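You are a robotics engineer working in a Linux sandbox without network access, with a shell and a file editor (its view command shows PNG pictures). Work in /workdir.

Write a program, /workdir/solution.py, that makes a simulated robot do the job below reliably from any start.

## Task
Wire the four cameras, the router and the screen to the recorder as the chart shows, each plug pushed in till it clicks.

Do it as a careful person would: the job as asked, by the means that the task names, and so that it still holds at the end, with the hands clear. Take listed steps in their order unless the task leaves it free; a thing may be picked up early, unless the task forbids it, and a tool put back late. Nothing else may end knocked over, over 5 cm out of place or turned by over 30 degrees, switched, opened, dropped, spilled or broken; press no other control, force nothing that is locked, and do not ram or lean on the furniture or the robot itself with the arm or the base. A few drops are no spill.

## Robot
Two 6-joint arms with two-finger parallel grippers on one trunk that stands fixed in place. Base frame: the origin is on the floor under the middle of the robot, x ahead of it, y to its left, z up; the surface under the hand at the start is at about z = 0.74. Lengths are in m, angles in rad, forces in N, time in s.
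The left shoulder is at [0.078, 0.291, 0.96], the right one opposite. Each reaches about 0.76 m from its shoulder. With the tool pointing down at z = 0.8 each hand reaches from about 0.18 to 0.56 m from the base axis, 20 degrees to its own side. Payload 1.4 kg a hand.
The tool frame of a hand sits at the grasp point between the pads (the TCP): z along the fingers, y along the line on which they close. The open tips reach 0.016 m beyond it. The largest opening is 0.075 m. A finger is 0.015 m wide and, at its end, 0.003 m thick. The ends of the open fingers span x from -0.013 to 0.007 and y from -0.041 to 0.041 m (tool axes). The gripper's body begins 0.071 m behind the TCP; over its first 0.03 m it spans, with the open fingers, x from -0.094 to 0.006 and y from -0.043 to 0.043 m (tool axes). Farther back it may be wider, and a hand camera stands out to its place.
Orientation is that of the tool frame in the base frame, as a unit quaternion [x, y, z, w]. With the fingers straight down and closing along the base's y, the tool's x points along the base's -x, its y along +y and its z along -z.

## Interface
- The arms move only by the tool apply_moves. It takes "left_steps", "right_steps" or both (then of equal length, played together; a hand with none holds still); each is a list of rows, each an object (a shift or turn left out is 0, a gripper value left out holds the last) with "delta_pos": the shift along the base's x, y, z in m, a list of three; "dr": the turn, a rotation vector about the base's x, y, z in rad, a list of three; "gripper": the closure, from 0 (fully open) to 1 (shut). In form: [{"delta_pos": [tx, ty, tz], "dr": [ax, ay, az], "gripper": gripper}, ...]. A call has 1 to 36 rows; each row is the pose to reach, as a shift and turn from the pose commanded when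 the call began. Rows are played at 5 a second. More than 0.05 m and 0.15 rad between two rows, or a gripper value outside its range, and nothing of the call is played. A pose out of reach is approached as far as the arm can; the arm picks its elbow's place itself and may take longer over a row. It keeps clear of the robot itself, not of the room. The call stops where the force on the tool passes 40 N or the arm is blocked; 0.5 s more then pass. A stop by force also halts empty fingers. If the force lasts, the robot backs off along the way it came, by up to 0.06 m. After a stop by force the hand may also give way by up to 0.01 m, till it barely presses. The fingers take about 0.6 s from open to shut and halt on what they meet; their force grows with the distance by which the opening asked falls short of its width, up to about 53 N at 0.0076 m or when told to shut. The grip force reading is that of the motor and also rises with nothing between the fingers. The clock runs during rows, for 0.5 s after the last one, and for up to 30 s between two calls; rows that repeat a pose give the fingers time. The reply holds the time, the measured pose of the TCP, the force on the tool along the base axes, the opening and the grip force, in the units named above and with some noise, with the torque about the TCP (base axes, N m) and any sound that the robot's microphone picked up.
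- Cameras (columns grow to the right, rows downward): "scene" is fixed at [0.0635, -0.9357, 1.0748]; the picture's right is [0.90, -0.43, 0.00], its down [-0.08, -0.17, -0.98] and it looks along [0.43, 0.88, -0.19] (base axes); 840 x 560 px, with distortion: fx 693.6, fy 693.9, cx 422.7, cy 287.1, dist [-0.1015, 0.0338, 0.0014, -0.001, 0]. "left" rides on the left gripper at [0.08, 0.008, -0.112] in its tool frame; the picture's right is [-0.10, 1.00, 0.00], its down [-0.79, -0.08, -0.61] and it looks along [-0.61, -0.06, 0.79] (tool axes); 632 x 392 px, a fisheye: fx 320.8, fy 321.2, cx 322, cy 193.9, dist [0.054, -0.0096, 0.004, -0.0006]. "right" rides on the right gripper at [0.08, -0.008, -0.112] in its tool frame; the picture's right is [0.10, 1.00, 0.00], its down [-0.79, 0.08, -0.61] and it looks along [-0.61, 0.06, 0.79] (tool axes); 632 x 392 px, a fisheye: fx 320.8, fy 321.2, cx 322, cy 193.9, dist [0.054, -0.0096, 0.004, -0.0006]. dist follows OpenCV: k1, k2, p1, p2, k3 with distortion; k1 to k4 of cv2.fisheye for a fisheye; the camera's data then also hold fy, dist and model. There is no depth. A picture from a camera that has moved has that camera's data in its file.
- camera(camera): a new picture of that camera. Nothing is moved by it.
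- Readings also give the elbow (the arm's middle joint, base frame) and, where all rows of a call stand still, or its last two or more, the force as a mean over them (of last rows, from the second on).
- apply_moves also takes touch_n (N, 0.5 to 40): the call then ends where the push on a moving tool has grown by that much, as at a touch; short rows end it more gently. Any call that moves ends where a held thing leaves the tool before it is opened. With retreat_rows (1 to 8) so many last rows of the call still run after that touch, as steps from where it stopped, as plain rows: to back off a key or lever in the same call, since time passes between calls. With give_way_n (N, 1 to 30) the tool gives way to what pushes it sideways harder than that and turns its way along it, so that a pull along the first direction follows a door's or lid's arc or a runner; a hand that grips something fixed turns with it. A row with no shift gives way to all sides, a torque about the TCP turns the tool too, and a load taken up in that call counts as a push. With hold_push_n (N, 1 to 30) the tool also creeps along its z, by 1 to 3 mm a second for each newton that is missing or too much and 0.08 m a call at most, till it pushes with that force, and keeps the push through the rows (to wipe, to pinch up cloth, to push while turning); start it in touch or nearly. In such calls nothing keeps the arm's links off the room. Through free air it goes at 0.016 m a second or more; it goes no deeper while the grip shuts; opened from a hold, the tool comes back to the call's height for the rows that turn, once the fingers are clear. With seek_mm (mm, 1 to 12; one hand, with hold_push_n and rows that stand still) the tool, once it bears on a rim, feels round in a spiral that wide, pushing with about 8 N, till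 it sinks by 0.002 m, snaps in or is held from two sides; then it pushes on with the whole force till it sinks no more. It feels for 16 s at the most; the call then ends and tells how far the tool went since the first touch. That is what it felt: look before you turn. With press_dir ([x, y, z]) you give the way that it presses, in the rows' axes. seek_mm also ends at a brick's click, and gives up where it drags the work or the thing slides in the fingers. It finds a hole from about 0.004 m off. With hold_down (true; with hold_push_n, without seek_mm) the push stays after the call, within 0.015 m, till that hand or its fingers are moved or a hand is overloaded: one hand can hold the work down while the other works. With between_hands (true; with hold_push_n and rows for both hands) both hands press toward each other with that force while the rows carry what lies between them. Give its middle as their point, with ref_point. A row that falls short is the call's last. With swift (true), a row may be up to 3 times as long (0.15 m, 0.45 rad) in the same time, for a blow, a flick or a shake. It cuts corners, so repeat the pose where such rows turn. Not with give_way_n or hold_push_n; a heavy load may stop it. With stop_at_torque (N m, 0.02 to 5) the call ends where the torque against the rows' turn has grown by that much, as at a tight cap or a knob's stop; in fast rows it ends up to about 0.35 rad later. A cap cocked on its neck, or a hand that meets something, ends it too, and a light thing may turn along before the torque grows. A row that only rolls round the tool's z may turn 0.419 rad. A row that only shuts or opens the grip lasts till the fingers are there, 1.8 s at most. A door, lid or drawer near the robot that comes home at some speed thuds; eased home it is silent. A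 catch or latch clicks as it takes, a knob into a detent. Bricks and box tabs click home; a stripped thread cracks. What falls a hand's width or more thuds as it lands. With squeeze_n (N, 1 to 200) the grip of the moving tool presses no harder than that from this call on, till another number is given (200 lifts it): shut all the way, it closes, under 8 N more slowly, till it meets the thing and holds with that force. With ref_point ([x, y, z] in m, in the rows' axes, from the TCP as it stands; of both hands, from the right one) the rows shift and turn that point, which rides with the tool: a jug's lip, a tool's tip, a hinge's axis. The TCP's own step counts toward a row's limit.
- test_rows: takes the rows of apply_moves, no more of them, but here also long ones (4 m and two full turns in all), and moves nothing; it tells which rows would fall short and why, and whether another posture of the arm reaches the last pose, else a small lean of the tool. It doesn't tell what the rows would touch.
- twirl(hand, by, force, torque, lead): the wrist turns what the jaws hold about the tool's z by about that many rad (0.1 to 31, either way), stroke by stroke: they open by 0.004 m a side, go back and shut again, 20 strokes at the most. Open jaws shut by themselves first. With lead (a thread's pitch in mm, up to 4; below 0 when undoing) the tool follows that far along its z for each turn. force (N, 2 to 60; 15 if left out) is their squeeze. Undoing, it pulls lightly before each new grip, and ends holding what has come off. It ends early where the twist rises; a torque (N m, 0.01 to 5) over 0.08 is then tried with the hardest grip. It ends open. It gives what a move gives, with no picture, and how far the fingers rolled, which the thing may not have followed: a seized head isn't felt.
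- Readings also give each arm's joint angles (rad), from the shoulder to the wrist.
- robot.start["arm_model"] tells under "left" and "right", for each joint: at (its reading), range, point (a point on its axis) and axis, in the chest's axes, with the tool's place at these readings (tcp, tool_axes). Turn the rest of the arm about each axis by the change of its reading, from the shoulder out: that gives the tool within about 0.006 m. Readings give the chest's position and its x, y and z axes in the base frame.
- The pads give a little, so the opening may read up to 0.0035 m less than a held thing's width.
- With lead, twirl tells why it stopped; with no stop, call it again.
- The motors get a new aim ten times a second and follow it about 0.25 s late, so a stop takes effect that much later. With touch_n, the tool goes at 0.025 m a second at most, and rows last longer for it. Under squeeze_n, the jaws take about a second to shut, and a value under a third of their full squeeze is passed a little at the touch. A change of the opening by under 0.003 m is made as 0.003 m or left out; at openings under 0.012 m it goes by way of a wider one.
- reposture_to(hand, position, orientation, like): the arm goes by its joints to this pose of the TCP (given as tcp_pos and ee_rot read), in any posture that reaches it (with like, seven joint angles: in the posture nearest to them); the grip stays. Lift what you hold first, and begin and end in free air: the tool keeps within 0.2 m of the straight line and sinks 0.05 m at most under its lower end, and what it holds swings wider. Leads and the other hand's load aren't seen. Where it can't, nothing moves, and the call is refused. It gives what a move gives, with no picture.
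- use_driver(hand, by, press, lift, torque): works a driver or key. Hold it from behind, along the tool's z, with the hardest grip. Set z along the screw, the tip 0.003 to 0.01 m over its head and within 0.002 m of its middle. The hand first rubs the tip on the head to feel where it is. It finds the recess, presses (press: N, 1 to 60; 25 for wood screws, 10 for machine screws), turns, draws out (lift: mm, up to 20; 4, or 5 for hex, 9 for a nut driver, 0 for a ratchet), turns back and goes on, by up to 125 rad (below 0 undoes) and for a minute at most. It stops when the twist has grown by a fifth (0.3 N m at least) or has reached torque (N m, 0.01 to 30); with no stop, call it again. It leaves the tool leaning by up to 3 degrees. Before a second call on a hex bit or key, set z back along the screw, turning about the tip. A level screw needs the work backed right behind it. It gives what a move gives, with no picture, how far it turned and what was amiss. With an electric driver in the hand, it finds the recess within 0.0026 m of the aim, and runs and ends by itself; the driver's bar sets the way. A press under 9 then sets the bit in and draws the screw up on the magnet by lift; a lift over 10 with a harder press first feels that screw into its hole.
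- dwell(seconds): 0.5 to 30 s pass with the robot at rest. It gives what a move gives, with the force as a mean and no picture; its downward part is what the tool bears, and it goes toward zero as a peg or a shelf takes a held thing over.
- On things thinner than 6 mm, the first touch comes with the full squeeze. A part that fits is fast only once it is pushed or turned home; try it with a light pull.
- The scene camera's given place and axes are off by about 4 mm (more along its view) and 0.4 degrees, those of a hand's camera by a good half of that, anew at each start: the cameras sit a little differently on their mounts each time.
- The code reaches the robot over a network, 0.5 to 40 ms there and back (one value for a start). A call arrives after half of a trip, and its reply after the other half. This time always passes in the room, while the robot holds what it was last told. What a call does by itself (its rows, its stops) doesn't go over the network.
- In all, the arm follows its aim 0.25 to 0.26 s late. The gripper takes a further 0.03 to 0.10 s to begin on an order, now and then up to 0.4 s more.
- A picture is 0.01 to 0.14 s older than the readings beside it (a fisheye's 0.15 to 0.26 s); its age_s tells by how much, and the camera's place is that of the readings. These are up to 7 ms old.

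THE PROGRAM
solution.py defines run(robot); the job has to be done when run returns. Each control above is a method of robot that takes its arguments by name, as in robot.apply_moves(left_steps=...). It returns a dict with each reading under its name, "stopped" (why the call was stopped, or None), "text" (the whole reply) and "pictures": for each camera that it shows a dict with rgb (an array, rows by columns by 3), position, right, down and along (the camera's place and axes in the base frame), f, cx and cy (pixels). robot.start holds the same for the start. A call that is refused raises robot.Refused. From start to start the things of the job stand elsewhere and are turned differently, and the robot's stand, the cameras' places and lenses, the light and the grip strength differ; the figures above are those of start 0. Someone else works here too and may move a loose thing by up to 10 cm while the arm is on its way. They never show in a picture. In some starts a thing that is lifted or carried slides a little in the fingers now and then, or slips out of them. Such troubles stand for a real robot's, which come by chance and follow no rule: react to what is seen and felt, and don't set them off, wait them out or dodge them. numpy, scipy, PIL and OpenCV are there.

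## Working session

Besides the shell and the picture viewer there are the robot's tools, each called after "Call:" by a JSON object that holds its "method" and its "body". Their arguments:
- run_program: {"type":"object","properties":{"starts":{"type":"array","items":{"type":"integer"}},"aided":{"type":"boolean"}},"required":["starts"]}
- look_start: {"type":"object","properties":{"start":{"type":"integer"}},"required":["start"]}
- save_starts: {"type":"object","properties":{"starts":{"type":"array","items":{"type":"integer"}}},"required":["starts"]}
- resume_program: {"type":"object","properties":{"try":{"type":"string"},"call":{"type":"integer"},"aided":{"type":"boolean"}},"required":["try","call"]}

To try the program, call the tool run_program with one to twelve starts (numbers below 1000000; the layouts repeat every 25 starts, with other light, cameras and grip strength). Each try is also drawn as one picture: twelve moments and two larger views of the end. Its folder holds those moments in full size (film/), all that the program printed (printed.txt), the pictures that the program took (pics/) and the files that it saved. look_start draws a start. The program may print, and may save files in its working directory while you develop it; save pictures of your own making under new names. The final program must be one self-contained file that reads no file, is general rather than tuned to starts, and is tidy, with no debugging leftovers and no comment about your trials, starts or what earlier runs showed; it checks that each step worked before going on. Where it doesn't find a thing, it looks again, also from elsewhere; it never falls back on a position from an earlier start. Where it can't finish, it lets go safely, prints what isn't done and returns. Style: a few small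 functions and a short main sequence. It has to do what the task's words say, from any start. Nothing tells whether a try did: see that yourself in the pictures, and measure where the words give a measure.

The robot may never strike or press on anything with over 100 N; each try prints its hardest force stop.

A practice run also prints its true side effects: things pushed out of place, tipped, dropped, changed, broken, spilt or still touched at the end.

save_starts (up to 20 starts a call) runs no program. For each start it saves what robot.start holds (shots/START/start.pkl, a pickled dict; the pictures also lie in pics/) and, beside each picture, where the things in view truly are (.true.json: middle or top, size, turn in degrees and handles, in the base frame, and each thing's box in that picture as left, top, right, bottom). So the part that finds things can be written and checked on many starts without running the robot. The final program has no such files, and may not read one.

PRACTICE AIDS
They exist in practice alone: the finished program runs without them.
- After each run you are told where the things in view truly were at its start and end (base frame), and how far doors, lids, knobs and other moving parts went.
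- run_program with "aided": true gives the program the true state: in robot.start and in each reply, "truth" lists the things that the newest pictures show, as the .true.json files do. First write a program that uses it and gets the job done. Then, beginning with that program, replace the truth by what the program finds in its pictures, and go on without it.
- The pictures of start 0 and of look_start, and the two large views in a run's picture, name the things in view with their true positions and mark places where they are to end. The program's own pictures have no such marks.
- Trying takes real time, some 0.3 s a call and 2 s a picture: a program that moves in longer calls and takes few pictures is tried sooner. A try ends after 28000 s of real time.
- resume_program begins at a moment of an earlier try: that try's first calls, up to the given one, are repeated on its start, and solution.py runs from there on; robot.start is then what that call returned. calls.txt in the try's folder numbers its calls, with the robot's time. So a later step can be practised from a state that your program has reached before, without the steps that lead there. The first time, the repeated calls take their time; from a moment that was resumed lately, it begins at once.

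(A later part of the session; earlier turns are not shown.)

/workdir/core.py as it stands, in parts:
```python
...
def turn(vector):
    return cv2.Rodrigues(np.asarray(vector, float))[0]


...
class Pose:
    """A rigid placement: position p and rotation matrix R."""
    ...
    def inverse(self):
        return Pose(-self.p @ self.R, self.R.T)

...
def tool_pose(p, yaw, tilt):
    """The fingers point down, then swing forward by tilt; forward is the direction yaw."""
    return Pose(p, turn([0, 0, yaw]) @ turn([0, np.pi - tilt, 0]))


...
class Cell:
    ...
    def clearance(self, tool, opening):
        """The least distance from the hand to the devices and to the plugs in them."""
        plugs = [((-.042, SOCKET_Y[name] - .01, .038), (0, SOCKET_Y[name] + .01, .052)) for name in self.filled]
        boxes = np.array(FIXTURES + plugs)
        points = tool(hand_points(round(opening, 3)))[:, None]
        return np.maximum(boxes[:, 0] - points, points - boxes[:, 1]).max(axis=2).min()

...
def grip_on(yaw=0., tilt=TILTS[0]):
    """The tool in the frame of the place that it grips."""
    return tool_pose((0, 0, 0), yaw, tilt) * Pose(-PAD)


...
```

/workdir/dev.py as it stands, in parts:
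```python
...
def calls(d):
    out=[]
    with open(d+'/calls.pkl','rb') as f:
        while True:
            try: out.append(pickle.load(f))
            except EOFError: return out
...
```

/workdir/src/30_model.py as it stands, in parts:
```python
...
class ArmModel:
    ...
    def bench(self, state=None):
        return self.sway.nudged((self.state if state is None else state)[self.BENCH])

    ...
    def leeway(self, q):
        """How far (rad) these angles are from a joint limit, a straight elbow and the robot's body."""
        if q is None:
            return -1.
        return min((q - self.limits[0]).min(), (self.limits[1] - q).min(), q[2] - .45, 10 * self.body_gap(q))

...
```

```bash
cd /workdir && ls; ls runs | tail -40; cat sm.sh fl.py seg.sh o.sh t31.py sc.py; cat exp3.py | head -30; cat dev.py
```

```text
__pycache__
ba.py
base.py
build.sh
cam.py
core.py
dbg.py
dev.py
e.py
ed.py
exp.py
exp1.py
exp2.py
exp3.py
exp4.py
exp5.py
exp6.py
fl.py
hooks.py
hv.py
kin.py
kin2.py
kinfit.py
lay.py
lg.sh
marks.py
mont.py
o.sh
pics
plot.py
rd.py
runs
sc.py
seg.sh
shots
sm.sh
solution.py
src
src_014
src_016
src_018
start0
stub.py
t1.py
t10.py
t11.py
t12.py
t13.py
t14.py
t15.py
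t16.py
t17.py
t18.py
t19.py
t19b.py
t2.py
t20.py
t21.py
t22.py
t23.py
t24.py
t25.py
t26.py
t27.py
t28.py
t3.py
t30.py
t31.py
t4.py
t5.py
t6.py
t7.py
t8.py
t9.py
tmp
tracer.py
tv.py
vw.py
013_start4
013_start9
014_start0
014_start1
014_start2
014_start4
014_start9
015_start9
016_start0
016_start1
016_start10
016_start12
016_start16
016_start2
016_start20
016_start24
016_start3
016_start4
016_start5
016_start8
017_start20
018_start26
018_start27
018_start29
018_start31
018_start32
018_start35
018_start36
018_start37
018_start41
018_start45
018_start47
018_start49
019_start45
020_start45
021_start45
022_start45
023_start45
024_start45
025_start45
#!/bin/sh
# sm.sh run : one line per connect
awk '/=====/{if(l)print l; l=$0; sub(/\{\}.*/,"",l); sub(/=====/,"",l); g=""} /grasp/{g=$0; sub(/.*grasp /,"",g); sub(/ leeway.*/,"",g); gsub(/ +/," ",g); sub(/ l-?[0-9].*/,"",g); gsub(/\. /," ",g); gsub(/\.\]/,"]",g); sub(/ at /,"",g)} /\] shut/{l=l" |"g; g=""} /PLUGGED/{l=l" OK"} /REPRESSED/{l=l" re OK"} /FAILED/{l=l" F"} /\] laid/{l=l" L"} /lead to/{s=$0; sub(/.*: /,"",s); if(g){l=l" |"g; g=""}; n=split(s,w," "); l=l" !"w[n-1]"_"w[n]} END{print l}' runs/$1/out.txt
# fl.py run : one line per failed direct grip
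import sys,glob,re
for d in sorted(glob.glob(f'runs/{sys.argv[1]}_*')):
    g=ref=sh=''; ms=[]
    for l in open(d+'/out.txt'):
        t=re.sub(r' +',' ',l[14:].strip()).replace('[ ','[')
        if '=====' in l: col,so=re.findall(r"'(\w+)'",l)[:2]
        elif '] grasp' in l: g=t; n=int(l[1:5]); ref=''; ms=[]
        elif '] refined' in l: v=re.findall(r'-?\d+\.\d*',t); ref='z%s p%s f%s'%(v[2],v[4],v[6])
        elif '] shut' in l: v=re.findall(r'-?\d+\.\d*',t); sh='w%.1f h%s'%(float(v[0])*1000,v[4])
        elif '] measure' in l: v=re.findall(r'-?\d+\.\d*',t); ms.append('m%s:q%s p%s a%s h%s'%(l[1:5].strip(),v[0],v[5],v[7],v[9]))
        elif '] felt' in l: ms.append(t)
        elif '] enter' in l or '] press' in l: ms.append(t[:7])
        elif 'carry failed' in l: ms.append('cf')
        elif 'FAILED' in l: print(d[14:],n,so,re.findall(r'at (.*?) q',g)[0].replace('.',''),'hz'+g.split()[-1],ref,sh,*ms)
#!/bin/sh
# seg.sh run first last [exclude]: raw log lines between call numbers
awk -v a=$2 -v b=$3 '/^\[/{n=substr($0,2,4)+0} n>=a && n<=b' runs/$1/out.txt | grep -v -E "trace error${4:+|$4}" | sed 's/  */ /g' | cut -c1-150
#!/bin/sh
r=$(ls runs | tail -1); grep -v "trace error" runs/$r/out.txt | sed 's/np.float64//g; s/  */ /g' | cut -c1-${2:-160} | grep -v -E "${1:-spot|refined}"
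# first close view of each NET / SCREEN job
from dev import *
from dbg import rows
import glob,re
ims=[]
for d in sorted(glob.glob(f'runs/{sys.argv[1]}_*')):
    want=None; seen=set()
    for l in open(d+'/out.txt'):
        if '=====' in l:
            so=re.findall(r"'(\w+)'",l)[1]; want=so if so in sys.argv[2:] and so not in seen else None; seen.add(so); k=0
        if want and '] grasp' in l:
            k+=1
            if k==2:
                n=int(l[1:5]); p=np.array(re.findall(r'at \[(.*?)\]',l)[0].split(),float)/1000
                v=load_view(d[5:],n); im=overlay(v,[],1,(np.r_[p,.006],(330,260))); cv2.putText(im,f'{d[14:]} {want} hz{l.split()[-1]}',(3,16),0,.55,(0,255,0),2); ims.append(im); want=None
rows(ims,220)
import sys,glob,cv2
from dbg import rows
fs=sorted(glob.glob(f'runs/{sys.argv[1]}/pics/*_scene.png'),key=lambda f:int(f.split('/')[-1].split('_')[0]))
x0,y0,x1,y1=map(int,sys.argv[2:6]) if len(sys.argv)>2 else (200,130,760,560)
print(len(fs)); rows([cv2.imread(f)[y0:y1,x0:x1] for f in fs],320)
from exp1 import *
def quick(cell,arm,job,plug):
    g=Grasp(arm,.06,0,.25); cell.travel(arm,g.tool(plug,.085),opening=.06); v=arm.look()
    ss=sorted(spot_plugs(v,job.colour),key=lambda s:abs(s.pose.spot-plug.spot))
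    return ss[0].lying
def body(cell):
    job=[j for j in cell.order if j.socket=='JETTY'][0]; job.attempts=0
    plug=find_plug(cell,job).lying; arm=cell.arms[1]
    def pic(tag): v=arm.look(); snap('x'+tag,v,[],(arm.tool(PAD),(200,150)),2)
    g=Grasp(arm,.032,0,.55)
    def pick(plug):
        assert cell.travel(arm,g.tool(plug,.04),g.tool(plug,.025),opening=g.opening); arm.look()
        set_down(g,plug); arm.set_fingers(0); log('width',arm.opening,show(plug))
    home=level((-.115,-.02,LYING_Z),.3)
    def back():
        arm.move(g.tool(home,.02),g.tool(home,.004),free=False); let_go(arm)
    g.tilt=.2; pick(plug); arm.move(g.tool(plug,.01),g.tool(home.shifted(.03),.01)); back(); g.tilt=.5
    for lean,shift,o in ((1.15,0,.022),(-1.15,0,.022),(1.15,.015,.022),(-1.15,.015,.022),(1.15,.03,.022),(-1.15,.03,.022),(1.15,.015,.028),(-1.15,.015,.028)):
        plug=quick(cell,arm,job,home); pick(plug); d=np.sign(lean)
        def tool(l,s):
            t=level(plug.p,home.heading)*Pose((0,d*s,0),turn([l,0,0]))*g.grip
            return t.shifted(z=.001-t(hand_points(o))[:,2].min())
        ok=arm.move(tool(0,0).shifted(z=.004),tool(lean/2,shift/2).shifted(z=.004),tool(lean,shift)); pic('rolled')
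        arm.set_fingers(o); pic('open'); arm.set_fingers(0); pic('shut')
        log('REGRIP',lean,shift,o,ok,'width',arm.opening)
        arm.move(arm.tool.shifted(z=.01)); back()
import sys,pickle,time,os
import numpy as np,cv2
import core
from core import *
np.set_printoptions(precision=1,suppress=True,linewidth=200)
def show(P): return f"{P.p*1000} ypr{np.degrees(Rotation.from_matrix(P.R).as_euler('ZYX'))}"
def overlay(view,items,scale=1,box=None):
    im=view.rgb[:,:,::-1]; o=np.zeros(2)
    if box is not None:
        c=view.pixels(box[0]); w,h=box[1]; o=np.clip(np.round(c-(w/2,h/2)),0,(632-w,392-h)).astype(int); im=im[o[1]:o[1]+h,o[0]:o[0]+w]
    im=cv2.resize(im,None,fx=scale,fy=scale,interpolation=cv2.INTER_CUBIC); txt=[]
    for col,P,t in items:
        pts,_,_=outline(shape_of(col),P.inverse()(view.pose.p))
        for p in (view.pixels(P(pts))-o+.5)*scale-.5: cv2.circle(im,tuple(np.round(p).astype(int)),0 if scale<3 else 1,(255,0,255),-1)
        p=(view.pixels(P([.014+shape_of(col).nose,0,0]))-o+.5)*scale-.5; cv2.circle(im,tuple(np.round(p).astype(int)),2,(255,255,0),-1); txt.append((p,t))
    im=im[::-1,::-1].copy()
    for p,t in txt: cv2.putText(im,t,(int(im.shape[1]-p[0]),int(im.shape[0]-p[1])),0,.4,(255,0,0))
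    return im
def tile(ims,cols,f='/workdir/tmp/a.png'):
    ims=list(ims)
    while len(ims)%cols: ims.append(ims[0]*0)
    cv2.imwrite(f,np.vstack([np.hstack(ims[i:i+cols]) for i in range(0,len(ims),cols)]))
def extra(r): return {k:v for k,v in r.items() if not k.startswith(('left','right','chest','text','pictures','truth'))}
class Logged:
    """Development wrapper: records every call and reply."""
    def __init__(s,robot):
        s.robot=robot; s.start=robot.start; s.Refused=robot.Refused; s.n=0; s.t=0; s.moved=0; s.n0=0
        s.f=open('calls.pkl','wb'); s.dump(('start',{},robot.start))
    def dump(s,c):
        r=dict(c[2]); r['pictures']={k:{**p,'rgb':None} for k,p in r.get('pictures',{}).items()}
        pickle.dump((c[0],c[1],r),s.f); s.f.flush()
    def __getattr__(s,name):
        def f(**kw):
            r=getattr(s.robot,name)(**kw); s.n+=1; s.dump((name,kw,r)); s.t=r.get('t',s.t)
            if name!='camera': s.moved=s.n
            e={k:v for k,v in extra(r).items() if k not in('t','taken','stops so far') and not k.startswith('stopped in') and v}
            if e: print(f'   [#{s.n+s.n0} t={s.t}]',e)
            return r
        return f
def calls(d):
    out=[]
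    with open(d+'/calls.pkl','rb') as f:
        while True:
            try: out.append(pickle.load(f))
            except EOFError: return out
def load_view(run,n):
    d=pickle.load(open(f'/workdir/runs/{run}/views/{n:04d}.pkl','rb'))
    v=View(dict(rgb=cv2.imdecode(d['png'],1),f=d['focal'][0],fy=d['focal'][1],cx=d['centre'][0],cy=d['centre'][1],dist=d['lens']),Pose(*d['pose']),Pose(*d['mount']),d['opening']); v.marks=d['marks']; v.side=d['side']
    return v
```

View /workdir/start0/pics/000_scene.png

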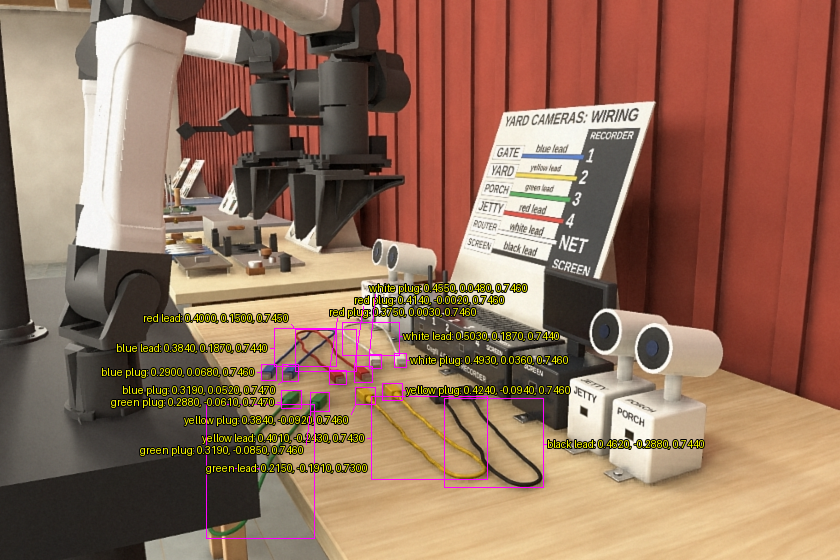

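```bash
cd /workdir && for s in 26 27 29 31 32 35 36 37 41 45 47 49; do echo "== $s $(tail -1 runs/018_start$s/out.txt | cut -c1-120)"; ./sm.sh 018_start$s | grep -v -E "^[^|]*\|[^|]* OK$" | cut -c1-620; done
```

```text
== 26 [ 880 1292.5] END real 2424 cpu 115 missing set()
[ 270  416.6]  6 ('yellow', '2')  |r[-154 -154] 77 q0.70 IND -62 t0.25 L |r[-159 -13] 53 q0.90 D 0 t0.68 OK
[ 332  508.3]  7 ('yellow', 'YARD')  |r[-261 86] 95 q0.96 IND 0 t0.25 L |l[-190 22] -20 q0.94 D 0 t0.76 OK
[ 391  600.9]  8 ('red', '4')  |l[-135 52] -89 q0.86 IND 4 t0.25 L |r[-173 39] -5 q0.80 D 0 t0.58 F L |r[-132 -62] -2 q0.95 D 0 t0.68 OK
[ 473  726.4]  9 ('red', 'JETTY')  |r[-90 41] 64 q0.76 D -4 t0.76 F L |r[-154 38] 82 q0.91 D 0 t0.76 OK
[ 680 1014.1]  14 ('yellow', 'YARD')  | !the_socket | !the_socket |l[-33 363] 35 q0.80 IND -62 t0.25 L |l[-91 358] 39 q0.91 D 0 t0.76 OK
== 27 [1107 1753.1] END real 3209 cpu 199 missing {'ROUTER', 'SCREEN', 'MONITOR', '1'}
[ 142  228.5]  3 ('blue', '1')  |r[-259 86] -88 q0.66 IND -38 t-0.76 rev !is_barred |r[-257 85] -88 q0.78 IND -38 t-0.76 rev !is_barred |r[-257 86] -88 q0.73 IND -38 t-0.68 rev L |l[-70 4] -134 q0.89 D -4 t0.45 !lead_alone |l[-74 1] -123 q0.85 IND -38 t0.25 L |l[-105 44] -119 q0.89 D 4 t0.68 !lead_alone |l[-116 50] -113 q0.77 IND -38 t0.25 L
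[ 329  600.3]  5 ('green', '3')  |r[-247 -66] 90 q0.95 D 0 t0.68 F L |r[-83 -14] 68 q0.96 D 0 t0.68 OK
[ 445  768.2]  7 ('yellow', 'YARD')  |r[-169 31] 50 q0.87 IND 0 t0.25 L |r[-149 26] -6 q0.91 IND 0 t0.00 L |r[-149 30] -4 q0.92 IND 0 t0.00 L |r[-143 38] 4 q0.90 IND 4 t0.00 L |r[-141 42] 7 q0.82 IND -4 t0.00 L |r[-138 45] 8 q0.92 IND -4 t0.25 L |l[-76 51] 1 q0.85 D 0 t0.76 OK
[ 599  999.8]  8 ('red', '4')  |l[-132 91] -87 q0.84 D -4 t0.68 F L |l[-135 -7] -59 q0.72 D -4 t0.68 F L |l[-153 48] -69 q0.95 D 4 t0.68 OK
[ 697 1143.0]  9 ('red', 'JETTY')  |r[-248 -148] -135 q0.96 IND 0 t0.30 rev L |r[-154 -334] -81 q0.97 D 0 t0.76 OK
[ 924 1468.5]  14 ('blue', '1')  |l[-86 104] -124 q0.66 D 4 t0.76 F !it_should |l[-76 80] -130 q0.88 D -4 t0.58 F L |l[-140 12] -131 q0.68 D 0 t0.76 F L |l[-78 52] -15 q0.63 D 0 t0.68 F L
== 29 [ 724 1065.1] END real 2143 cpu 98 missing set()
[ 179  285.9]  4 ('green', 'PORCH')  |r[-217 -55] 104 q0.97 D 0 t0.76 F L |r[-90 18] 46 q0.97 D 0 t0.76 OK
[ 356  545.7]  7 ('yellow', 'YARD')  |r[-206 42] 80 q0.88 IND 0 t0.25 L |l[-191 131] -2 q0.91 IND 0 t0.25 L |l[-88 383] 22 q0.95 D 0 t0.76 OK
[ 446  678.4]  8 ('red', '4')  |l[-125 53] -89 q0.71 IND 4 t0.25 L |r[-168 11] -15 q0.73 D 4 t0.68 OK
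== 31 [ 816 1224.0] END real 2266 cpu 119 missing set()
[ 101  169.3]  2 ('green', 'PORCH')  |r[-237 -45] 88 q0.91 D 0 t0.76 L |r[-233 -45] 88 q0.93 D 0 t0.76 OK
[ 303  460.4]  6 ('red', '4')  |r[-171 22] -97 q0.81 D -4 t0.45 !lead_alone |l[-183 22] -93 q0.68 IND -50 t0.25 L |r[-165 190] 14 q0.95 D 0 t0.68 OK
[ 481  720.4]  9 ('yellow', 'YARD')  |r[-171 88] 70 q0.85 IND 0 t0.25 L |l[-172 189] 47 q0.92 D 0 t0.76 OK
[ 592  879.1]  11 ('black', 'SCREEN')  |r[-88 -99] -89 q0.58 D 0 t0.68 !plug_back |r[ -86 -109] 89 q0.58 IND -38 t0.25 L |r[-186 -62] 109 q0.75 D 4 t0.68 !was_seen |r[-184 -64] 114 q0.93 IND -37 t0.25 L |r[-117 1] 62 q0.82 D 0 t0.68 OK
== 32 [ 645  930.6] END real 1767 cpu 87 missing set()
[ 293  440.5]  7 ('red', 'JETTY')  |l[-241 -127] -94 q0.95 IND 0 t0.25 L |r[-177 6] 8 q0.93 D 0 t0.76 OK
[ 569  833.0]  13 ('black', 'MONITOR')  | !the_socket | re OK
== 35 [1144 1734.5] END real 3194 cpu 182 missing {'NET', 'SCREEN'}
[ 318  473.5]  7 ('yellow', 'YARD')  |r[-183 89] 75 q0.94 IND 0 t0.25 L |l[-157 13] -27 q0.92 D -4 t0.76 OK
[ 428  631.5]  9 ('red', 'JETTY')  |r[-173 124] -41 q0.94 D 0 t0.76 F L |r[-138 -78] -2 q0.83 D 0 t0.76 OK
[ 497  730.5]  10 ('white', 'NET')  |l[-137 65] -80 q0.61 IND -62 t0.25 !lead_alone |l[-114 74] -59 q0.75 D 4 t0.68 F L |l[-87 135] -27 q0.76 D 0 t0.68 F L |l[-59 138] -89 q0.76 D -4 t0.45 !was_seen |l[-72 123] -52 q0.75 IND -79 t0.25 L |l[-58 133] -80 q0.62 D 4 t0.68 F !it_should |l[-79 149] -25 q0.73 IND -37 t0.25 !lead_alone
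[ 777 1153.1]  14 ('white', 'NET')  |l[ -7 294] -173 q0.68 IND 4 t-0.76 rev !lead_alone |l[-82 156] -57 q0.75 IND -37 t0.25 !lead_alone |l[-75 154] -63 q0.79 D 0 t0.68 F L |l[-109 119] -65 q0.75 D 0 t0.68 F L |l[-87 131] -74 q0.77 D 0 t0.68 F L |l[-111 130] -61 q0.81 D 4 t0.68 F L |l[-84 128] -77 q0.74 D 0 t0.68 F L
[ 938 1418.1]  15 ('black', 'SCREEN')  | !not_reach | !not_reach | !the_socket !the_plug !the_plug |r[ -7 -207] -172 q0.56 IND 4 t-0.68 rev !lead_alone !the_plug
== 36 [1106 1760.0] END real 3656 cpu 168 missing {'4', 'ROUTER', 'MONITOR', '2', 'SCREEN'}
[ 349  526.0]  7 ('red', 'JETTY')  |l[-213 16] -73 q0.96 IND 0 t0.25 L |r[-194 -12] -33 q0.96 D 0 t0.76 OK
[ 412  621.0]  8 ('yellow', '2')  |r[-125 -54] 91 q0.80 D 0 t0.68 !plug_back |r[-122 -29] 68 q0.66 IND -50 t0.25 !plug_back |r[-108 -21] 57 q0.94 D -4 t0.68 F L |r[-139 38] 53 q0.90 D 0 t0.68 L |r[-164 46] 63 q0.73 D 0 t0.68 !lead_alone |r[-164 46] 64 q0.75 IND -134 t0.25 L |r[-149 30] 71 q0.78 D 4 t0.68 OK
[ 643  993.9]  10 ('white', 'NET')  |l[-112 115] -81 q0.73 IND -38 t0.25 L |l[-142 124] -65 q0.93 D 0 t0.68 OK
[ 703 1082.8]  11 ('black', 'SCREEN')  |r[-102 -13] -63 q0.74 IND -38 t0.25 L |r[-88 0] -56 q0.59 IND -38 t0.25 !plug_back |r[-54 43] -72 q0.64 D 4 t0.68 !was_seen |r[-64 0] 80 q0.77 D 0 t0.68 !was_seen |r[-64 21] -77 q0.58 D -4 t0.76 !it_should !the_plug |l[-258 -84] -135 q0.00 IND -62 t0.25 L
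[ 957 1528.9]  13 ('black', 'MONITOR')  | L re OK |r[ -94 -165] 6 q0.64 D 4 t0.68 F L |r[-48 8] -89 q0.66 IND 9 t-0.00 rev !lead_alone |r[-47 16] -79 q0.63 D -4 t0.45 !was_seen
== 37 [ 672  991.9] END real 1914 cpu 96 missing set()
[ 303  459.0]  7 ('red', 'JETTY')  |l[-266 -72] -110 q0.80 IND 0 t0.25 L |r[-154 -20] -4 q0.84 D 0 t0.76 OK
[ 420  628.4]  9 ('yellow', 'YARD')  |r[-249 58] 96 q0.91 IND 0 t0.25 L |l[-78 117] 21 q0.95 D 0 t0.76 OK
[ 517  768.3]  11 ('black', 'SCREEN')  |r[-96 -83] 84 q0.71 IND -38 t0.25 L |r[ -91 -133] 23 q0.85 D 0 t0.68 OK
== 41 [1100 1785.9] END real 3721 cpu 193 missing {'SCREEN', 'NET', 'ROUTER', 'MONITOR'}
[ 324  482.3]  7 ('red', 'JETTY')  |r[-249 -98] -101 q0.94 IND 0 t0.00 L |r[-201 -147] -72 q0.94 D 0 t0.76 OK
[ 389  578.9]  8 ('white', 'ROUTER')  |l[-114 27] -118 q0.78 D 0 t0.68 !plug_back |l[-120 27] -110 q0.82 IND -38 t0.45 !plug_back |l[-122 28] -108 q0.58 D 4 t0.68 F L |l[-196 139] -73 q0.82 D 0 t0.68 !lead_alone |l[-197 140] -71 q0.85 IND -38 t0.25 L |l[-212 177] -104 q0.89 D 0 t0.68 !lead_alone |l[-213 174] -94 q0.63 IND -38 t0.25 L
[ 508  804.1]  9 ('white', 'NET')  |l[-216 198] -104 q0.80 D 0 t0.68 F L |l[-181 155] -76 q0.81 D 0 t0.68 !lead_alone |l[-178 150] -73 q0.79 IND -38 t0.25 L |l[-211 199] -96 q0.84 D 0 t0.68 !lead_alone |l[-211 198] -95 q0.81 IND -38 t0.25 L |l[-213 201] -107 q0.88 D 0 t0.68 !lead_alone |l[-213 198] -93 q0.82 IND -38 t0.25 L
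[ 619 1002.9]  10 ('black', 'SCREEN')  |r[-94 -52] 68 q0.61 D 0 t0.68 !was_seen |r[-94 -52] 68 q0.60 IND -74 t0.25 !lead_alone |r[-93 -53] 68 q0.79 D -4 t0.68 !was_seen |r[-93 -52] 69 q0.65 IND -62 t0.25 L |r[-109 5] 64 q0.69 D -4 t0.68 F L |r[-76 -11] 45 q0.60 D 4 t0.68 F L |r[-146 24] 58 q0.78 D 0 t0.68 !lead_alone
[ 829 1353.9]  11 ('yellow', 'YARD')  |l[-27 16] -150 q0.57 IND 9 t-0.58 rev !was_seen |r[-116 -26] 149 q0.57 IND -9 t-0.25 rev !lead_alone |r[-351 -45] 149 q0.68 IND -94 t-0.00 rev L |l[-286 82] -97 q0.83 D 0 t0.76 OK
[1004 1631.7]  14 ('white', 'ROUTER')  |l[-186 150] -90 q0.73 D 0 t0.68 !lead_alone |l[-184 150] -90 q0.76 IND -58 t-0.25 rev L |l[-112 167] -38 q0.75 D 0 t0.68 F L
== 45 [1154 1726.9] END real 3375 cpu 155 missing {'ROUTER', 'SCREEN', 'MONITOR', 'JETTY'}
[ 146  236.0]  3 ('blue', '1')  |l[-289 57] -89 q0.88 D 0 t0.68 F L |l[-202 139] -85 q0.97 D 0 t0.68 OK
[ 334  504.6]  7 ('red', 'JETTY')  |l[-265 73] -116 q0.81 IND 0 t0.68 L |r[-197 42] -24 q0.83 IND 0 t0.00 L |r[-149 20] 6 q0.91 D 0 t0.76 F L |r[-108 20] 67 q0.76 D 0 t0.76 F !plug_back |r[-139 -29] 8 q0.63 IND -38 t0.25 L |r[-169 -4] -17 q0.58 D 0 t0.76 F L |r[-145 -15] 12 q0.64 D 0 t0.76 F L
[ 552  842.7]  9 ('yellow', 'YARD')  |l[-120 -15] 9 q0.78 D -4 t0.76 F !plug_back |r[-111 -0] -10 q0.84 IND -38 t0.25 L |l[-123 199] 20 q0.76 IND -38 t0.25 L |l[-85 256] 24 q0.94 D 0 t0.76 OK
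[ 685 1044.1]  11 ('white', 'NET')  |l[-56 78] -36 q0.95 IND -86 t0.25 !lead_alone |l[-57 76] -40 q0.95 D 0 t0.68 OK
[ 822 1230.7]  14 ('red', 'JETTY')  |r[-174 -21] -8 q0.64 IND -4 t0.25 L |r[-153 -66] -11 q0.66 D 0 t0.76 F L |r[ -93 -233] 28 q0.66 D 0 t0.76 F L |r[ -89 -148] 18 q0.65 D 0 t0.76 F L |r[-159 -95] 31 q0.60 D 0 t0.76 F L |r[ -87 -148] 11 q0.64 D 0 t0.76 F L |r[-154 -323] -11 q0.67 D 0 t0.76 F L
[1020 1536.9]  15 ('black', 'SCREEN')  | L re OK |r[ -76 -161] -10 q0.84 D 0 t0.68 OK
== 47 [1124 1758.2] END real 3840 cpu 171 missing {'ROUTER', 'SCREEN', 'MONITOR'}
[  20   41.1]  0 ('white', 'ROUTER')  |l[-51 65] -74 q0.96 D 0 t0.68 F L |l[-152 53] -63 q0.91 D 0 t0.68 OK
[ 302  468.6]  6 ('red', '4')  |l[-163 141] -71 q0.90 D 0 t0.76 !lead_alone |l[-132 143] -60 q0.70 IND -38 t0.25 L |l[-166 38] -70 q0.96 D 4 t0.76 OK
[ 390  603.4]  7 ('red', 'JETTY')  |l[-47 -12] 16 q0.96 IND -74 t0.25 L |r[-39 -54] -7 q0.69 IND -97 t0.25 L |r[-140 -20] 17 q0.94 D 0 t0.76 OK
[ 471  730.4]  8 ('yellow', '2')  |r[-128 -101] 108 q0.69 IND -38 t0.25 L |r[-212 -77] 87 q0.76 D 0 t0.68 OK
[ 533  825.4]  9 ('yellow', 'YARD')  |r[-159 -88] 110 q0.85 IND 0 t0.25 L |l[-199 35] -9 q0.92 D 0 t0.76 F L |l[-106 349] -4 q0.78 D 0 t0.76 F L |l[-90 336] -16 q0.88 D 0 t0.76 OK
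[ 724 1101.7]  10 ('white', 'NET')  |l[-75 114] -44 q0.96 D -4 t0.68 !plug_back |l[-79 114] -33 q0.95 IND -38 t0.25 L |l[-131 110] -16 q0.96 D 0 t0.68 OK
[ 892 1353.1]  12 ('white', 'ROUTER')  | L re OK |l[-135 328] 30 q0.70 D 0 t0.68 F L |l[-77 288] 108 q0.71 D -4 t0.45 !was_seen |l[-96 295] 71 q0.63 D -4 t0.68 !was_seen |l[-98 293] 71 q0.62 D -4 t0.68 !was_seen |l[ -8 295] -173 q0.67 IND 4 t-0.76 rev !lead_alone |l[-88 296] 114 q0.74 IND 9 t-0.25 rev L
[1073 1663.8]  15 ('white', 'ROUTER')  |l[-105 152] 120 q0.61 IND 9 t-0.25 rev L
== 49 [1127 1767.2] END real 3575 cpu 182 missing {'ROUTER', 'NET'}
[ 149  239.3]  3 ('blue', '1')  |l[-259 131] -94 q0.89 D 0 t0.68 F L |l[-92 64] -37 q0.95 D 0 t0.68 OK
[ 264  404.6]  5 ('green', '3')  |r[-237 -119] 87 q0.77 D 0 t0.68 F L |r[ -84 -331] 24 q0.94 D 0 t0.68 OK
[ 380  566.5]  7 ('yellow', 'YARD')  |r[-180 86] 73 q0.89 IND 0 t0.25 L |l[-71 100] 0 q0.91 D 0 t0.76 OK
[ 491  727.8]  9 ('red', 'JETTY')  |l[-156 141] -52 q0.92 IND 0 t0.25 !plug_back |l[-193 122] -67 q0.57 IND -38 t0.25 L |r[-131 101] -30 q0.83 D 0 t0.76 F L |r[-99 109] 42 q0.58 D 0 t0.76 F !plug_back |r[-101 60] 44 q0.72 IND -67 t0.25 L |r[-159 -66] 151 q0.82 D 0 t0.76 F L |r[ -90 -141] 42 q0.92 D -4 t0.76 OK
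[ 754 1130.3]  11 ('white', 'NET')  |r[-135 -10] 101 q0.68 D -4 t0.68 F !plug_back |l[-120 87] -117 q0.69 D 0 t0.68 !lead_alone |r[-103 86] 67 q0.71 IND -38 t0.25 !lead_alone |r[-93 87] 56 q0.70 D 4 t0.68 !lead_alone |l[-76 85] 42 q0.57 D 4 t0.68 !lead_alone |r[-82 90] 23 q0.69 D 4 t0.68 !was_seen |l[-79 86] 36 q0.68 D 4 t0.68 !lead_alone
[1034 1601.5]  15 ('white', 'NET')  |r[-76 89] 30 q0.60 D 4 t0.68 !lead_alone |l[-79 88] 35 q0.60 D 4 t0.68 !lead_alone
```

```bash
cd /workdir && cat > t32.py <<'E'
from dev import *
import glob
np.set_printoptions(precision=2)
def end_on(h,roll,back=0.): return Pose(R=turn([roll*h.sign,0,0]))*tool_pose((.032+back,0,0),np.pi,np.pi/2)
for run in ('018_start49',):
  f=sorted(glob.glob(f'runs/{run}/state_*.pkl'),key=lambda f:int(f.split('_')[-1][:-4]))[10]
  cell,i=pickle.load(open(f,'rb')); print(run,cell.arms[0].model.bench().p,cell.arms[0].model.limits)
  for T,H in (cell.arms,cell.arms[::-1]):
   for z in (.87,):
    for yaw in (1.2,1.57,1.9):
      print(T.side,'z',z,'yaw',yaw)
      for x in (.27,.31,.35,.39):
        row=[]
        for y in (-.1,-.05,0,.05,.1,.15,.2):
            P=T.model.bench().inverse()*Pose((x,y*T.sign,z),turn([0,0,-T.sign*yaw])@turn([0,-.4,0]))
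            a=[(T,P*grip_on(0,t)) for t in (.25,.76)]; b=[(H,P*end_on(H,r,k)) for r in (0,np.pi/2) for k in (0,.06)]
            row.append('%5.2f/%5.2f/%3.0f'%(min(h.leeway(t) for h,t in a),min(h.leeway(t) for h,t in b),1000*min(cell.clearance(t,.036) for h,t in a+b)))
        print('  ',x,*row)
E
python3 t32.py; cat > t33.py <<'E'
from dev import *
import glob,re
W=[]
for d in sorted(glob.glob('runs/018_*')):
    C=calls(d); n=0
    for l in open(d+'/out.txt'):
        if l.startswith('['): n=int(l[1:5])
        if '] grasp' in l: body=abs(float(re.findall(r'(?:D|IND) (-?\d+)',l)[0]))<10
        if 'lead alone' in l and body:
            for name,kw,r in C[n:n+12]:
                k=[k for k in kw if k.endswith('steps')]
                if k and kw[k[0]][0].get('gripper')==1: W.append((d[14:],l.split()[0],round(r[k[0][:-6]+'_width']*1000,1))); break
print(W)
E
python3 t33.py
```

```text
018_start49 [ 0.44 -0.09  0.74] [[-2.58 -1.54  0.03 -1.54  0.03 -2.06]
 [ 3.02  2.06  3.05  1.54  3.11  2.06]]
left z 0.87 yaw 1.2
   0.27  0.33/-0.23/ 46  0.33/ 0.06/ 46  0.26/ 0.38/ 46  0.15/ 0.38/ 48  0.09/ 0.40/ 48  0.11/ 0.45/ 48  0.26/ 0.50/ 50
   0.31  0.68/-0.23/ 20  0.52/ 0.02/ 20  0.38/ 0.33/ 34  0.28/ 0.38/ 38  0.23/ 0.39/ 38  0.25/ 0.42/ 38  0.37/ 0.47/ 25
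   0.35  0.79/-0.23/-13  0.64/-0.01/ 10  0.51/ 0.21/ 15  0.43/ 0.38/ 15  0.38/ 0.38/ 16  0.40/ 0.41/ 16  0.42/ 0.44/ 14
   0.39  0.92/-0.39/-16  0.78/-0.21/-13  0.66/-0.01/  8  0.58/ 0.21/ 12  0.54/ 0.38/ 12  0.54/ 0.39/ -2  0.43/ 0.18/ -2
left z 0.87 yaw 1.57
   0.27  0.69/ 0.29/ 78  0.55/ 0.38/ 78  0.44/ 0.44/ 78  0.38/ 0.48/ 78  0.39/ 0.56/ 78  0.37/ 0.61/ 78 -0.05/ 0.61/ 78
   0.31  0.82/ 0.38/ 55  0.69/ 0.38/ 55  0.59/ 0.43/ 55  0.52/ 0.51/ 55  0.42/ 0.61/ 55  0.37/ 0.70/ 55  0.02/ 0.75/ 55
   0.35  0.77/ 0.38/ 36  0.68/ 0.38/ 31  0.59/ 0.42/ 31  0.49/ 0.49/ 32  0.41/ 0.57/ 32  0.37/ 0.65/ 32  0.07/ 0.73/ 34
   0.39  0.72/ 0.38/  3  0.64/ 0.38/  4  0.55/ 0.41/ 23  0.47/ 0.47/ 26  0.40/ 0.54/ 25  0.37/ 0.62/ 18  0.11/ 0.69/ 18
left z 0.87 yaw 1.9
   0.27  0.57/-0.07/ 56  0.50/ 0.14/ 56  0.43/ 0.16/ 56  0.38/ 0.16/ 57  0.22/ 0.16/ 57 -0.18/ 0.16/ 57 -0.47/ 0.17/ 62
   0.31  0.52/ 0.26/ 44  0.46/ 0.26/ 31  0.40/ 0.28/ 31  0.37/ 0.35/ 31  0.14/ 0.45/ 31 -0.20/ 0.54/ 31 -0.44/ 0.53/ 45
   0.35  0.48/ 0.42/ 21  0.43/ 0.40/ 21  0.39/ 0.41/ 21  0.37/ 0.48/ 21  0.09/ 0.58/ 21 -0.20/ 0.60/ 21 -0.42/ 0.56/ 27
   0.39  0.45/ 0.43/  9  0.41/ 0.52/  9  0.38/ 0.56/  9  0.34/ 0.62/ -8  0.05/ 0.69/ -8 -0.21/ 0.64/ -4 -0.41/ 0.59/  3
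right z 0.87 yaw 1.2
   0.27  0.21/-0.36/ 40  0.21/-0.06/ 40  0.21/ 0.34/ 40  0.15/ 0.36/ 40  0.09/ 0.39/ 50  0.11/ 0.44/ 51  0.20/ 0.49/ 51
   0.31  0.60/-0.36/  0  0.51/-0.10/ -0  0.38/ 0.24/ 15  0.28/ 0.36/ 33  0.23/ 0.38/ 43  0.25/ 0.41/ 37  0.36/ 0.46/ 37
   0.35  0.79/-0.36/-20  0.63/-0.13/-11  0.51/ 0.16/  6  0.42/ 0.36/  7  0.38/ 0.37/ 20  0.39/ 0.39/ 20  0.44/ 0.43/ 20
   0.39  0.92/-0.36/-24  0.77/-0.15/-29  0.66/ 0.11/-32  0.58/ 0.35/-12  0.54/ 0.36/ 11  0.55/ 0.38/ 11  0.45/ 0.41/ 14
right z 0.87 yaw 1.57
   0.27  0.68/ 0.18/ 76  0.55/ 0.32/ 77  0.43/ 0.38/ 77  0.37/ 0.42/ 77  0.39/ 0.47/ 77  0.39/ 0.48/ 77  0.08/ 0.48/ 77
   0.31  0.82/ 0.24/ 54  0.68/ 0.36/ 54  0.58/ 0.41/ 54  0.53/ 0.50/ 54  0.44/ 0.60/ 54  0.39/ 0.70/ 54  0.15/ 0.70/ 54
   0.35  0.79/ 0.27/ 24  0.70/ 0.36/ 23  0.61/ 0.40/ 24  0.51/ 0.48/ 23  0.43/ 0.56/ 38  0.39/ 0.65/ 38  0.20/ 0.73/ 37
   0.39  0.74/ 0.29/-16  0.66/ 0.36/-16  0.57/ 0.39/ -1  0.49/ 0.45/ 22  0.42/ 0.53/ 27  0.39/ 0.61/ 31  0.24/ 0.69/ 33
right z 0.87 yaw 1.9
   0.27  0.59/-0.18/ 64  0.52/ 0.09/ 64  0.45/ 0.09/ 63  0.40/ 0.12/ 63  0.35/ 0.12/ 63 -0.05/ 0.12/ 62 -0.34/ 0.12/ 62
   0.31  0.54/ 0.12/ 34  0.48/ 0.20/ 33  0.42/ 0.22/ 33  0.39/ 0.29/ 33  0.27/ 0.39/ 44 -0.06/ 0.47/ 32 -0.31/ 0.48/ 32
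   0.35  0.50/ 0.35/ 26  0.45/ 0.34/ 26  0.41/ 0.35/ 25  0.39/ 0.42/ 25  0.22/ 0.53/ 25 -0.07/ 0.65/ 24 -0.29/ 0.68/ 24
   0.39  0.47/ 0.40/  8  0.43/ 0.48/  8  0.40/ 0.49/  8  0.39/ 0.56/  8  0.18/ 0.66/  8 -0.08/ 0.76/  8 -0.28/ 0.71/  8
[('27', 'blue', 19.2), ('27', 'blue', 19.6), ('31', 'red', 0.0), ('35', 'white', 22.4), ('35', 'black', 23.6), ('36', 'yellow', 0.0), ('36', 'black', 0.0), ('41', 'white', 19.1), ('41', 'white', 19.1), ('41', 'white', 19.0), ('41', 'white', 19.1), ('41', 'white', 19.1), ('41', 'black', 0.0), ('41', 'yellow', 0.0), ('41', 'white', 19.6), ('47', 'red', 0.0), ('47', 'white', 22.6), ('49', 'white', 19.0), ('49', 'white', 0.0), ('49', 'white', 19.8), ('49', 'white', 19.5), ('49', 'white', 19.2), ('49', 'white', 19.5)]
```

```bash
cd /workdir && grep -h "\] seat" runs/018_*/out.txt | sed 's/\[/ /g; s/\]/ /g' | awk '{g=($4=="black"?-14:-14)-$5; printf "%s:%.1f/%s ", substr($4,1,3), g, $8}' | fold -w 200; echo; grep -h "\] shut" runs/018_*/out.txt | sed 's/.*shut //' | awk '{printf "%.1f\n",int($1*2000+.5)/2}' | sort -n | uniq -c | awk '{printf "%s:%s ",$2,$1}'; grep -h -i "heard" runs/018_*/out.txt | sed 's/.*{//' | sort | uniq -c
```

```text
bla:-1.5/0.24 whi:0.0/0.00 blu:-0.3/0.94 blu:0.4/0.81 gre:-1.4/0.93 gre:0.1/0.78 yel:0.3/0.86 yel:1.0/0.90 red:0.3/0.75 red:-0.7/0.79 bla:1.9/0.12 whi:-0.1/0.89 bla:-0.1/0.20 whi:0.0/0.00 blu:-0.3/0.9
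3 blu:0.2/0.82 gre:-0.8/0.95 gre:0.2/0.74 yel:0.3/0.89 yel:0.0/0.89 red:-0.2/0.78 red:-0.8/0.76 bla:0.2/0.18 whi:0.0/0.90 bla:0.0/0.00 whi:-0.4/0.05 blu:-0.5/0.94 gre:-0.3/0.93 gre:-0.3/0.78 yel:0.1/0
.90 yel:0.0/0.89 red:-0.1/0.92 red:-0.3/0.91 bla:1.8/0.04 whi:-0.1/0.91 bla:0.0/0.00 whi:0.0/0.00 blu:-0.3/0.94 gre:-0.3/0.93 gre:0.1/0.76 yel:0.2/0.88 yel:0.3/0.88 red:-0.3/0.92 red:-0.4/0.91 whi:0.1
/0.91 whi:0.0/0.00 bla:0.0/0.00 blu:-0.2/0.93 blu:0.2/0.78 gre:-0.5/0.93 gre:-0.1/0.81 yel:0.1/0.88 yel:0.1/0.86 red:-0.1/0.90 red:-0.5/0.92 whi:0.2/0.89 bla:2.0/0.04 whi:0.0/0.00 bla:-0.4/0.04 gre:-0
.8/0.94 gre:-0.6/0.79 blu:-0.6/0.93 blu:0.4/0.87 red:2.2/0.86 red:-0.4/0.85 yel:0.0/0.91 yel:0.2/0.89 whi:0.1/0.89 bla:2.5/0.06 whi:0.0/0.00 bla:-0.2/0.05 gre:-1.1/0.94 gre:0.0/0.86 blu:-0.2/0.93 blu:
0.4/0.82 red:-0.1/0.91 red:-0.7/0.91 yel:0.1/0.90 yel:0.2/0.87 whi:0.0/0.89 bla:1.4/0.07 whi:0.0/0.00 bla:0.0/0.00 blu:-0.3/0.87 blu:0.4/0.86 gre:-0.2/0.93 gre:-0.2/0.71 yel:0.2/0.90 yel:0.1/0.88 red:
-0.2/0.93 red:-0.2/0.92 bla:1.3/0.07 whi:0.0/0.00 bla:0.0/0.00 blu:0.0/0.87 blu:0.4/0.89 gre:-0.2/0.94 gre:-0.1/0.77 yel:0.2/0.89 yel:0.1/0.91 red:-0.2/0.90 red:-0.6/0.93 whi:0.0/0.00 bla:0.0/0.00 gre
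:0.4/0.93 gre:-0.3/0.77 blu:0.0/0.94 blu:0.6/0.82 red:1.4/0.88 red:0.6/0.91 yel:1.4/0.90 yel:0.3/0.92 whi:0.0/0.90 whi:0.0/0.00 gre:-0.4/0.93 gre:0.1/0.77 blu:0.0/0.93 blu:0.4/0.81 red:0.6/0.92 yel:0.
4/0.90 whi:0.0/0.89 whi:0.0/0.00 bla:-0.6/0.55 gre:-1.4/0.87 gre:0.0/0.84 blu:-0.4/0.88 blu:0.5/0.87 red:-0.4/0.91 red:-0.3/0.79 yel:0.0/0.73 yel:-0.5/0.14 whi:0.0/0.87 bla:0.1/0.20 bla:0.0/0.00 yel:0
.6/0.88 blu:0.1/0.93 blu:1.3/0.82 gre:0.3/0.93 gre:0.8/0.82 red:-0.3/0.91 red:-0.3/0.93 yel:-0.1/0.88 bla:0.0/0.00 yel:0.7/0.89 blu:-0.1/0.93 blu:-0.1/0.77 gre:-0.3/0.93 gre:0.9/0.78 red:-0.1/0.90 red
:-0.4/0.91 yel:-0.1/0.90 bla:-0.8/0.14 whi:0.0/0.00 blu:-0.2/0.94 blu:0.0/0.69 gre:-0.6/0.93 gre:-0.2/0.86 red:0.2/0.90 yel:0.8/0.91 yel:-0.1/0.88 bla:2.1/0.11 whi:0.1/0.76 bla:-0.6/0.19 whi:0.0/0.00 
blu:-0.4/0.93 blu:0.2/0.74 gre:-0.3/0.94 gre:-0.1/0.85 red:0.0/0.90 yel:0.8/0.92 yel:0.0/0.90 bla:1.5/0.12 whi:0.2/0.76 whi:0.0/0.00 bla:0.0/0.00 blu:-0.3/0.93 blu:0.6/0.84 gre:-0.4/0.94 gre:0.1/0.79 
red:-0.2/0.90 red:-0.5/0.92 yel:0.5/0.91 yel:0.5/0.87 whi:0.3/0.88 bla:1.5/0.04 bla:0.0/0.00 blu:-0.1/0.93 blu:0.2/0.81 gre:-0.4/0.93 gre:0.1/0.81 red:0.1/0.90 red:-0.6/0.90 yel:0.3/0.89 yel:0.6/0.90 
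whi:0.3/0.85 bla:1.5/0.04 blu:0.0/0.93 blu:0.5/0.81 gre:-0.6/0.93 gre:-0.1/0.80 red:0.0/0.89 red:-0.6/0.92 yel:0.4/0.91 yel:0.8/0.88 whi:0.3/0.90 bla:0.6/0.39 whi:0.0/0.00 blu:-0.3/0.94 blu:1.2/0.87 g
re:-0.2/0.93 gre:0.1/0.74 yel:0.2/0.89 yel:0.1/0.86 red:0.2/0.91 red:-0.5/0.75 bla:-0.3/0.47 bla:-0.6/0.44 whi:0.0/0.00 blu:-0.2/0.94 blu:0.2/0.83 gre:-0.1/0.93 gre:0.0/0.78 yel:0.3/0.88 yel:0.2/0.83 
red:0.2/0.91 red:-0.4/0.74 bla:-0.4/0.51 
0.0:3 1.0:1 2.0:1 2.5:16 3.0:10 3.5:1 4.0:2 4.5:3 5.0:2 5.5:1 12.0:22 13.0:1 14.5:4 15.0:169 15.5:8 16.5:1 18.0:1 18.5:2 19.0:46 19.5:5       4 'heard': 'pop'}
    137 'heard': 'snap'}
```

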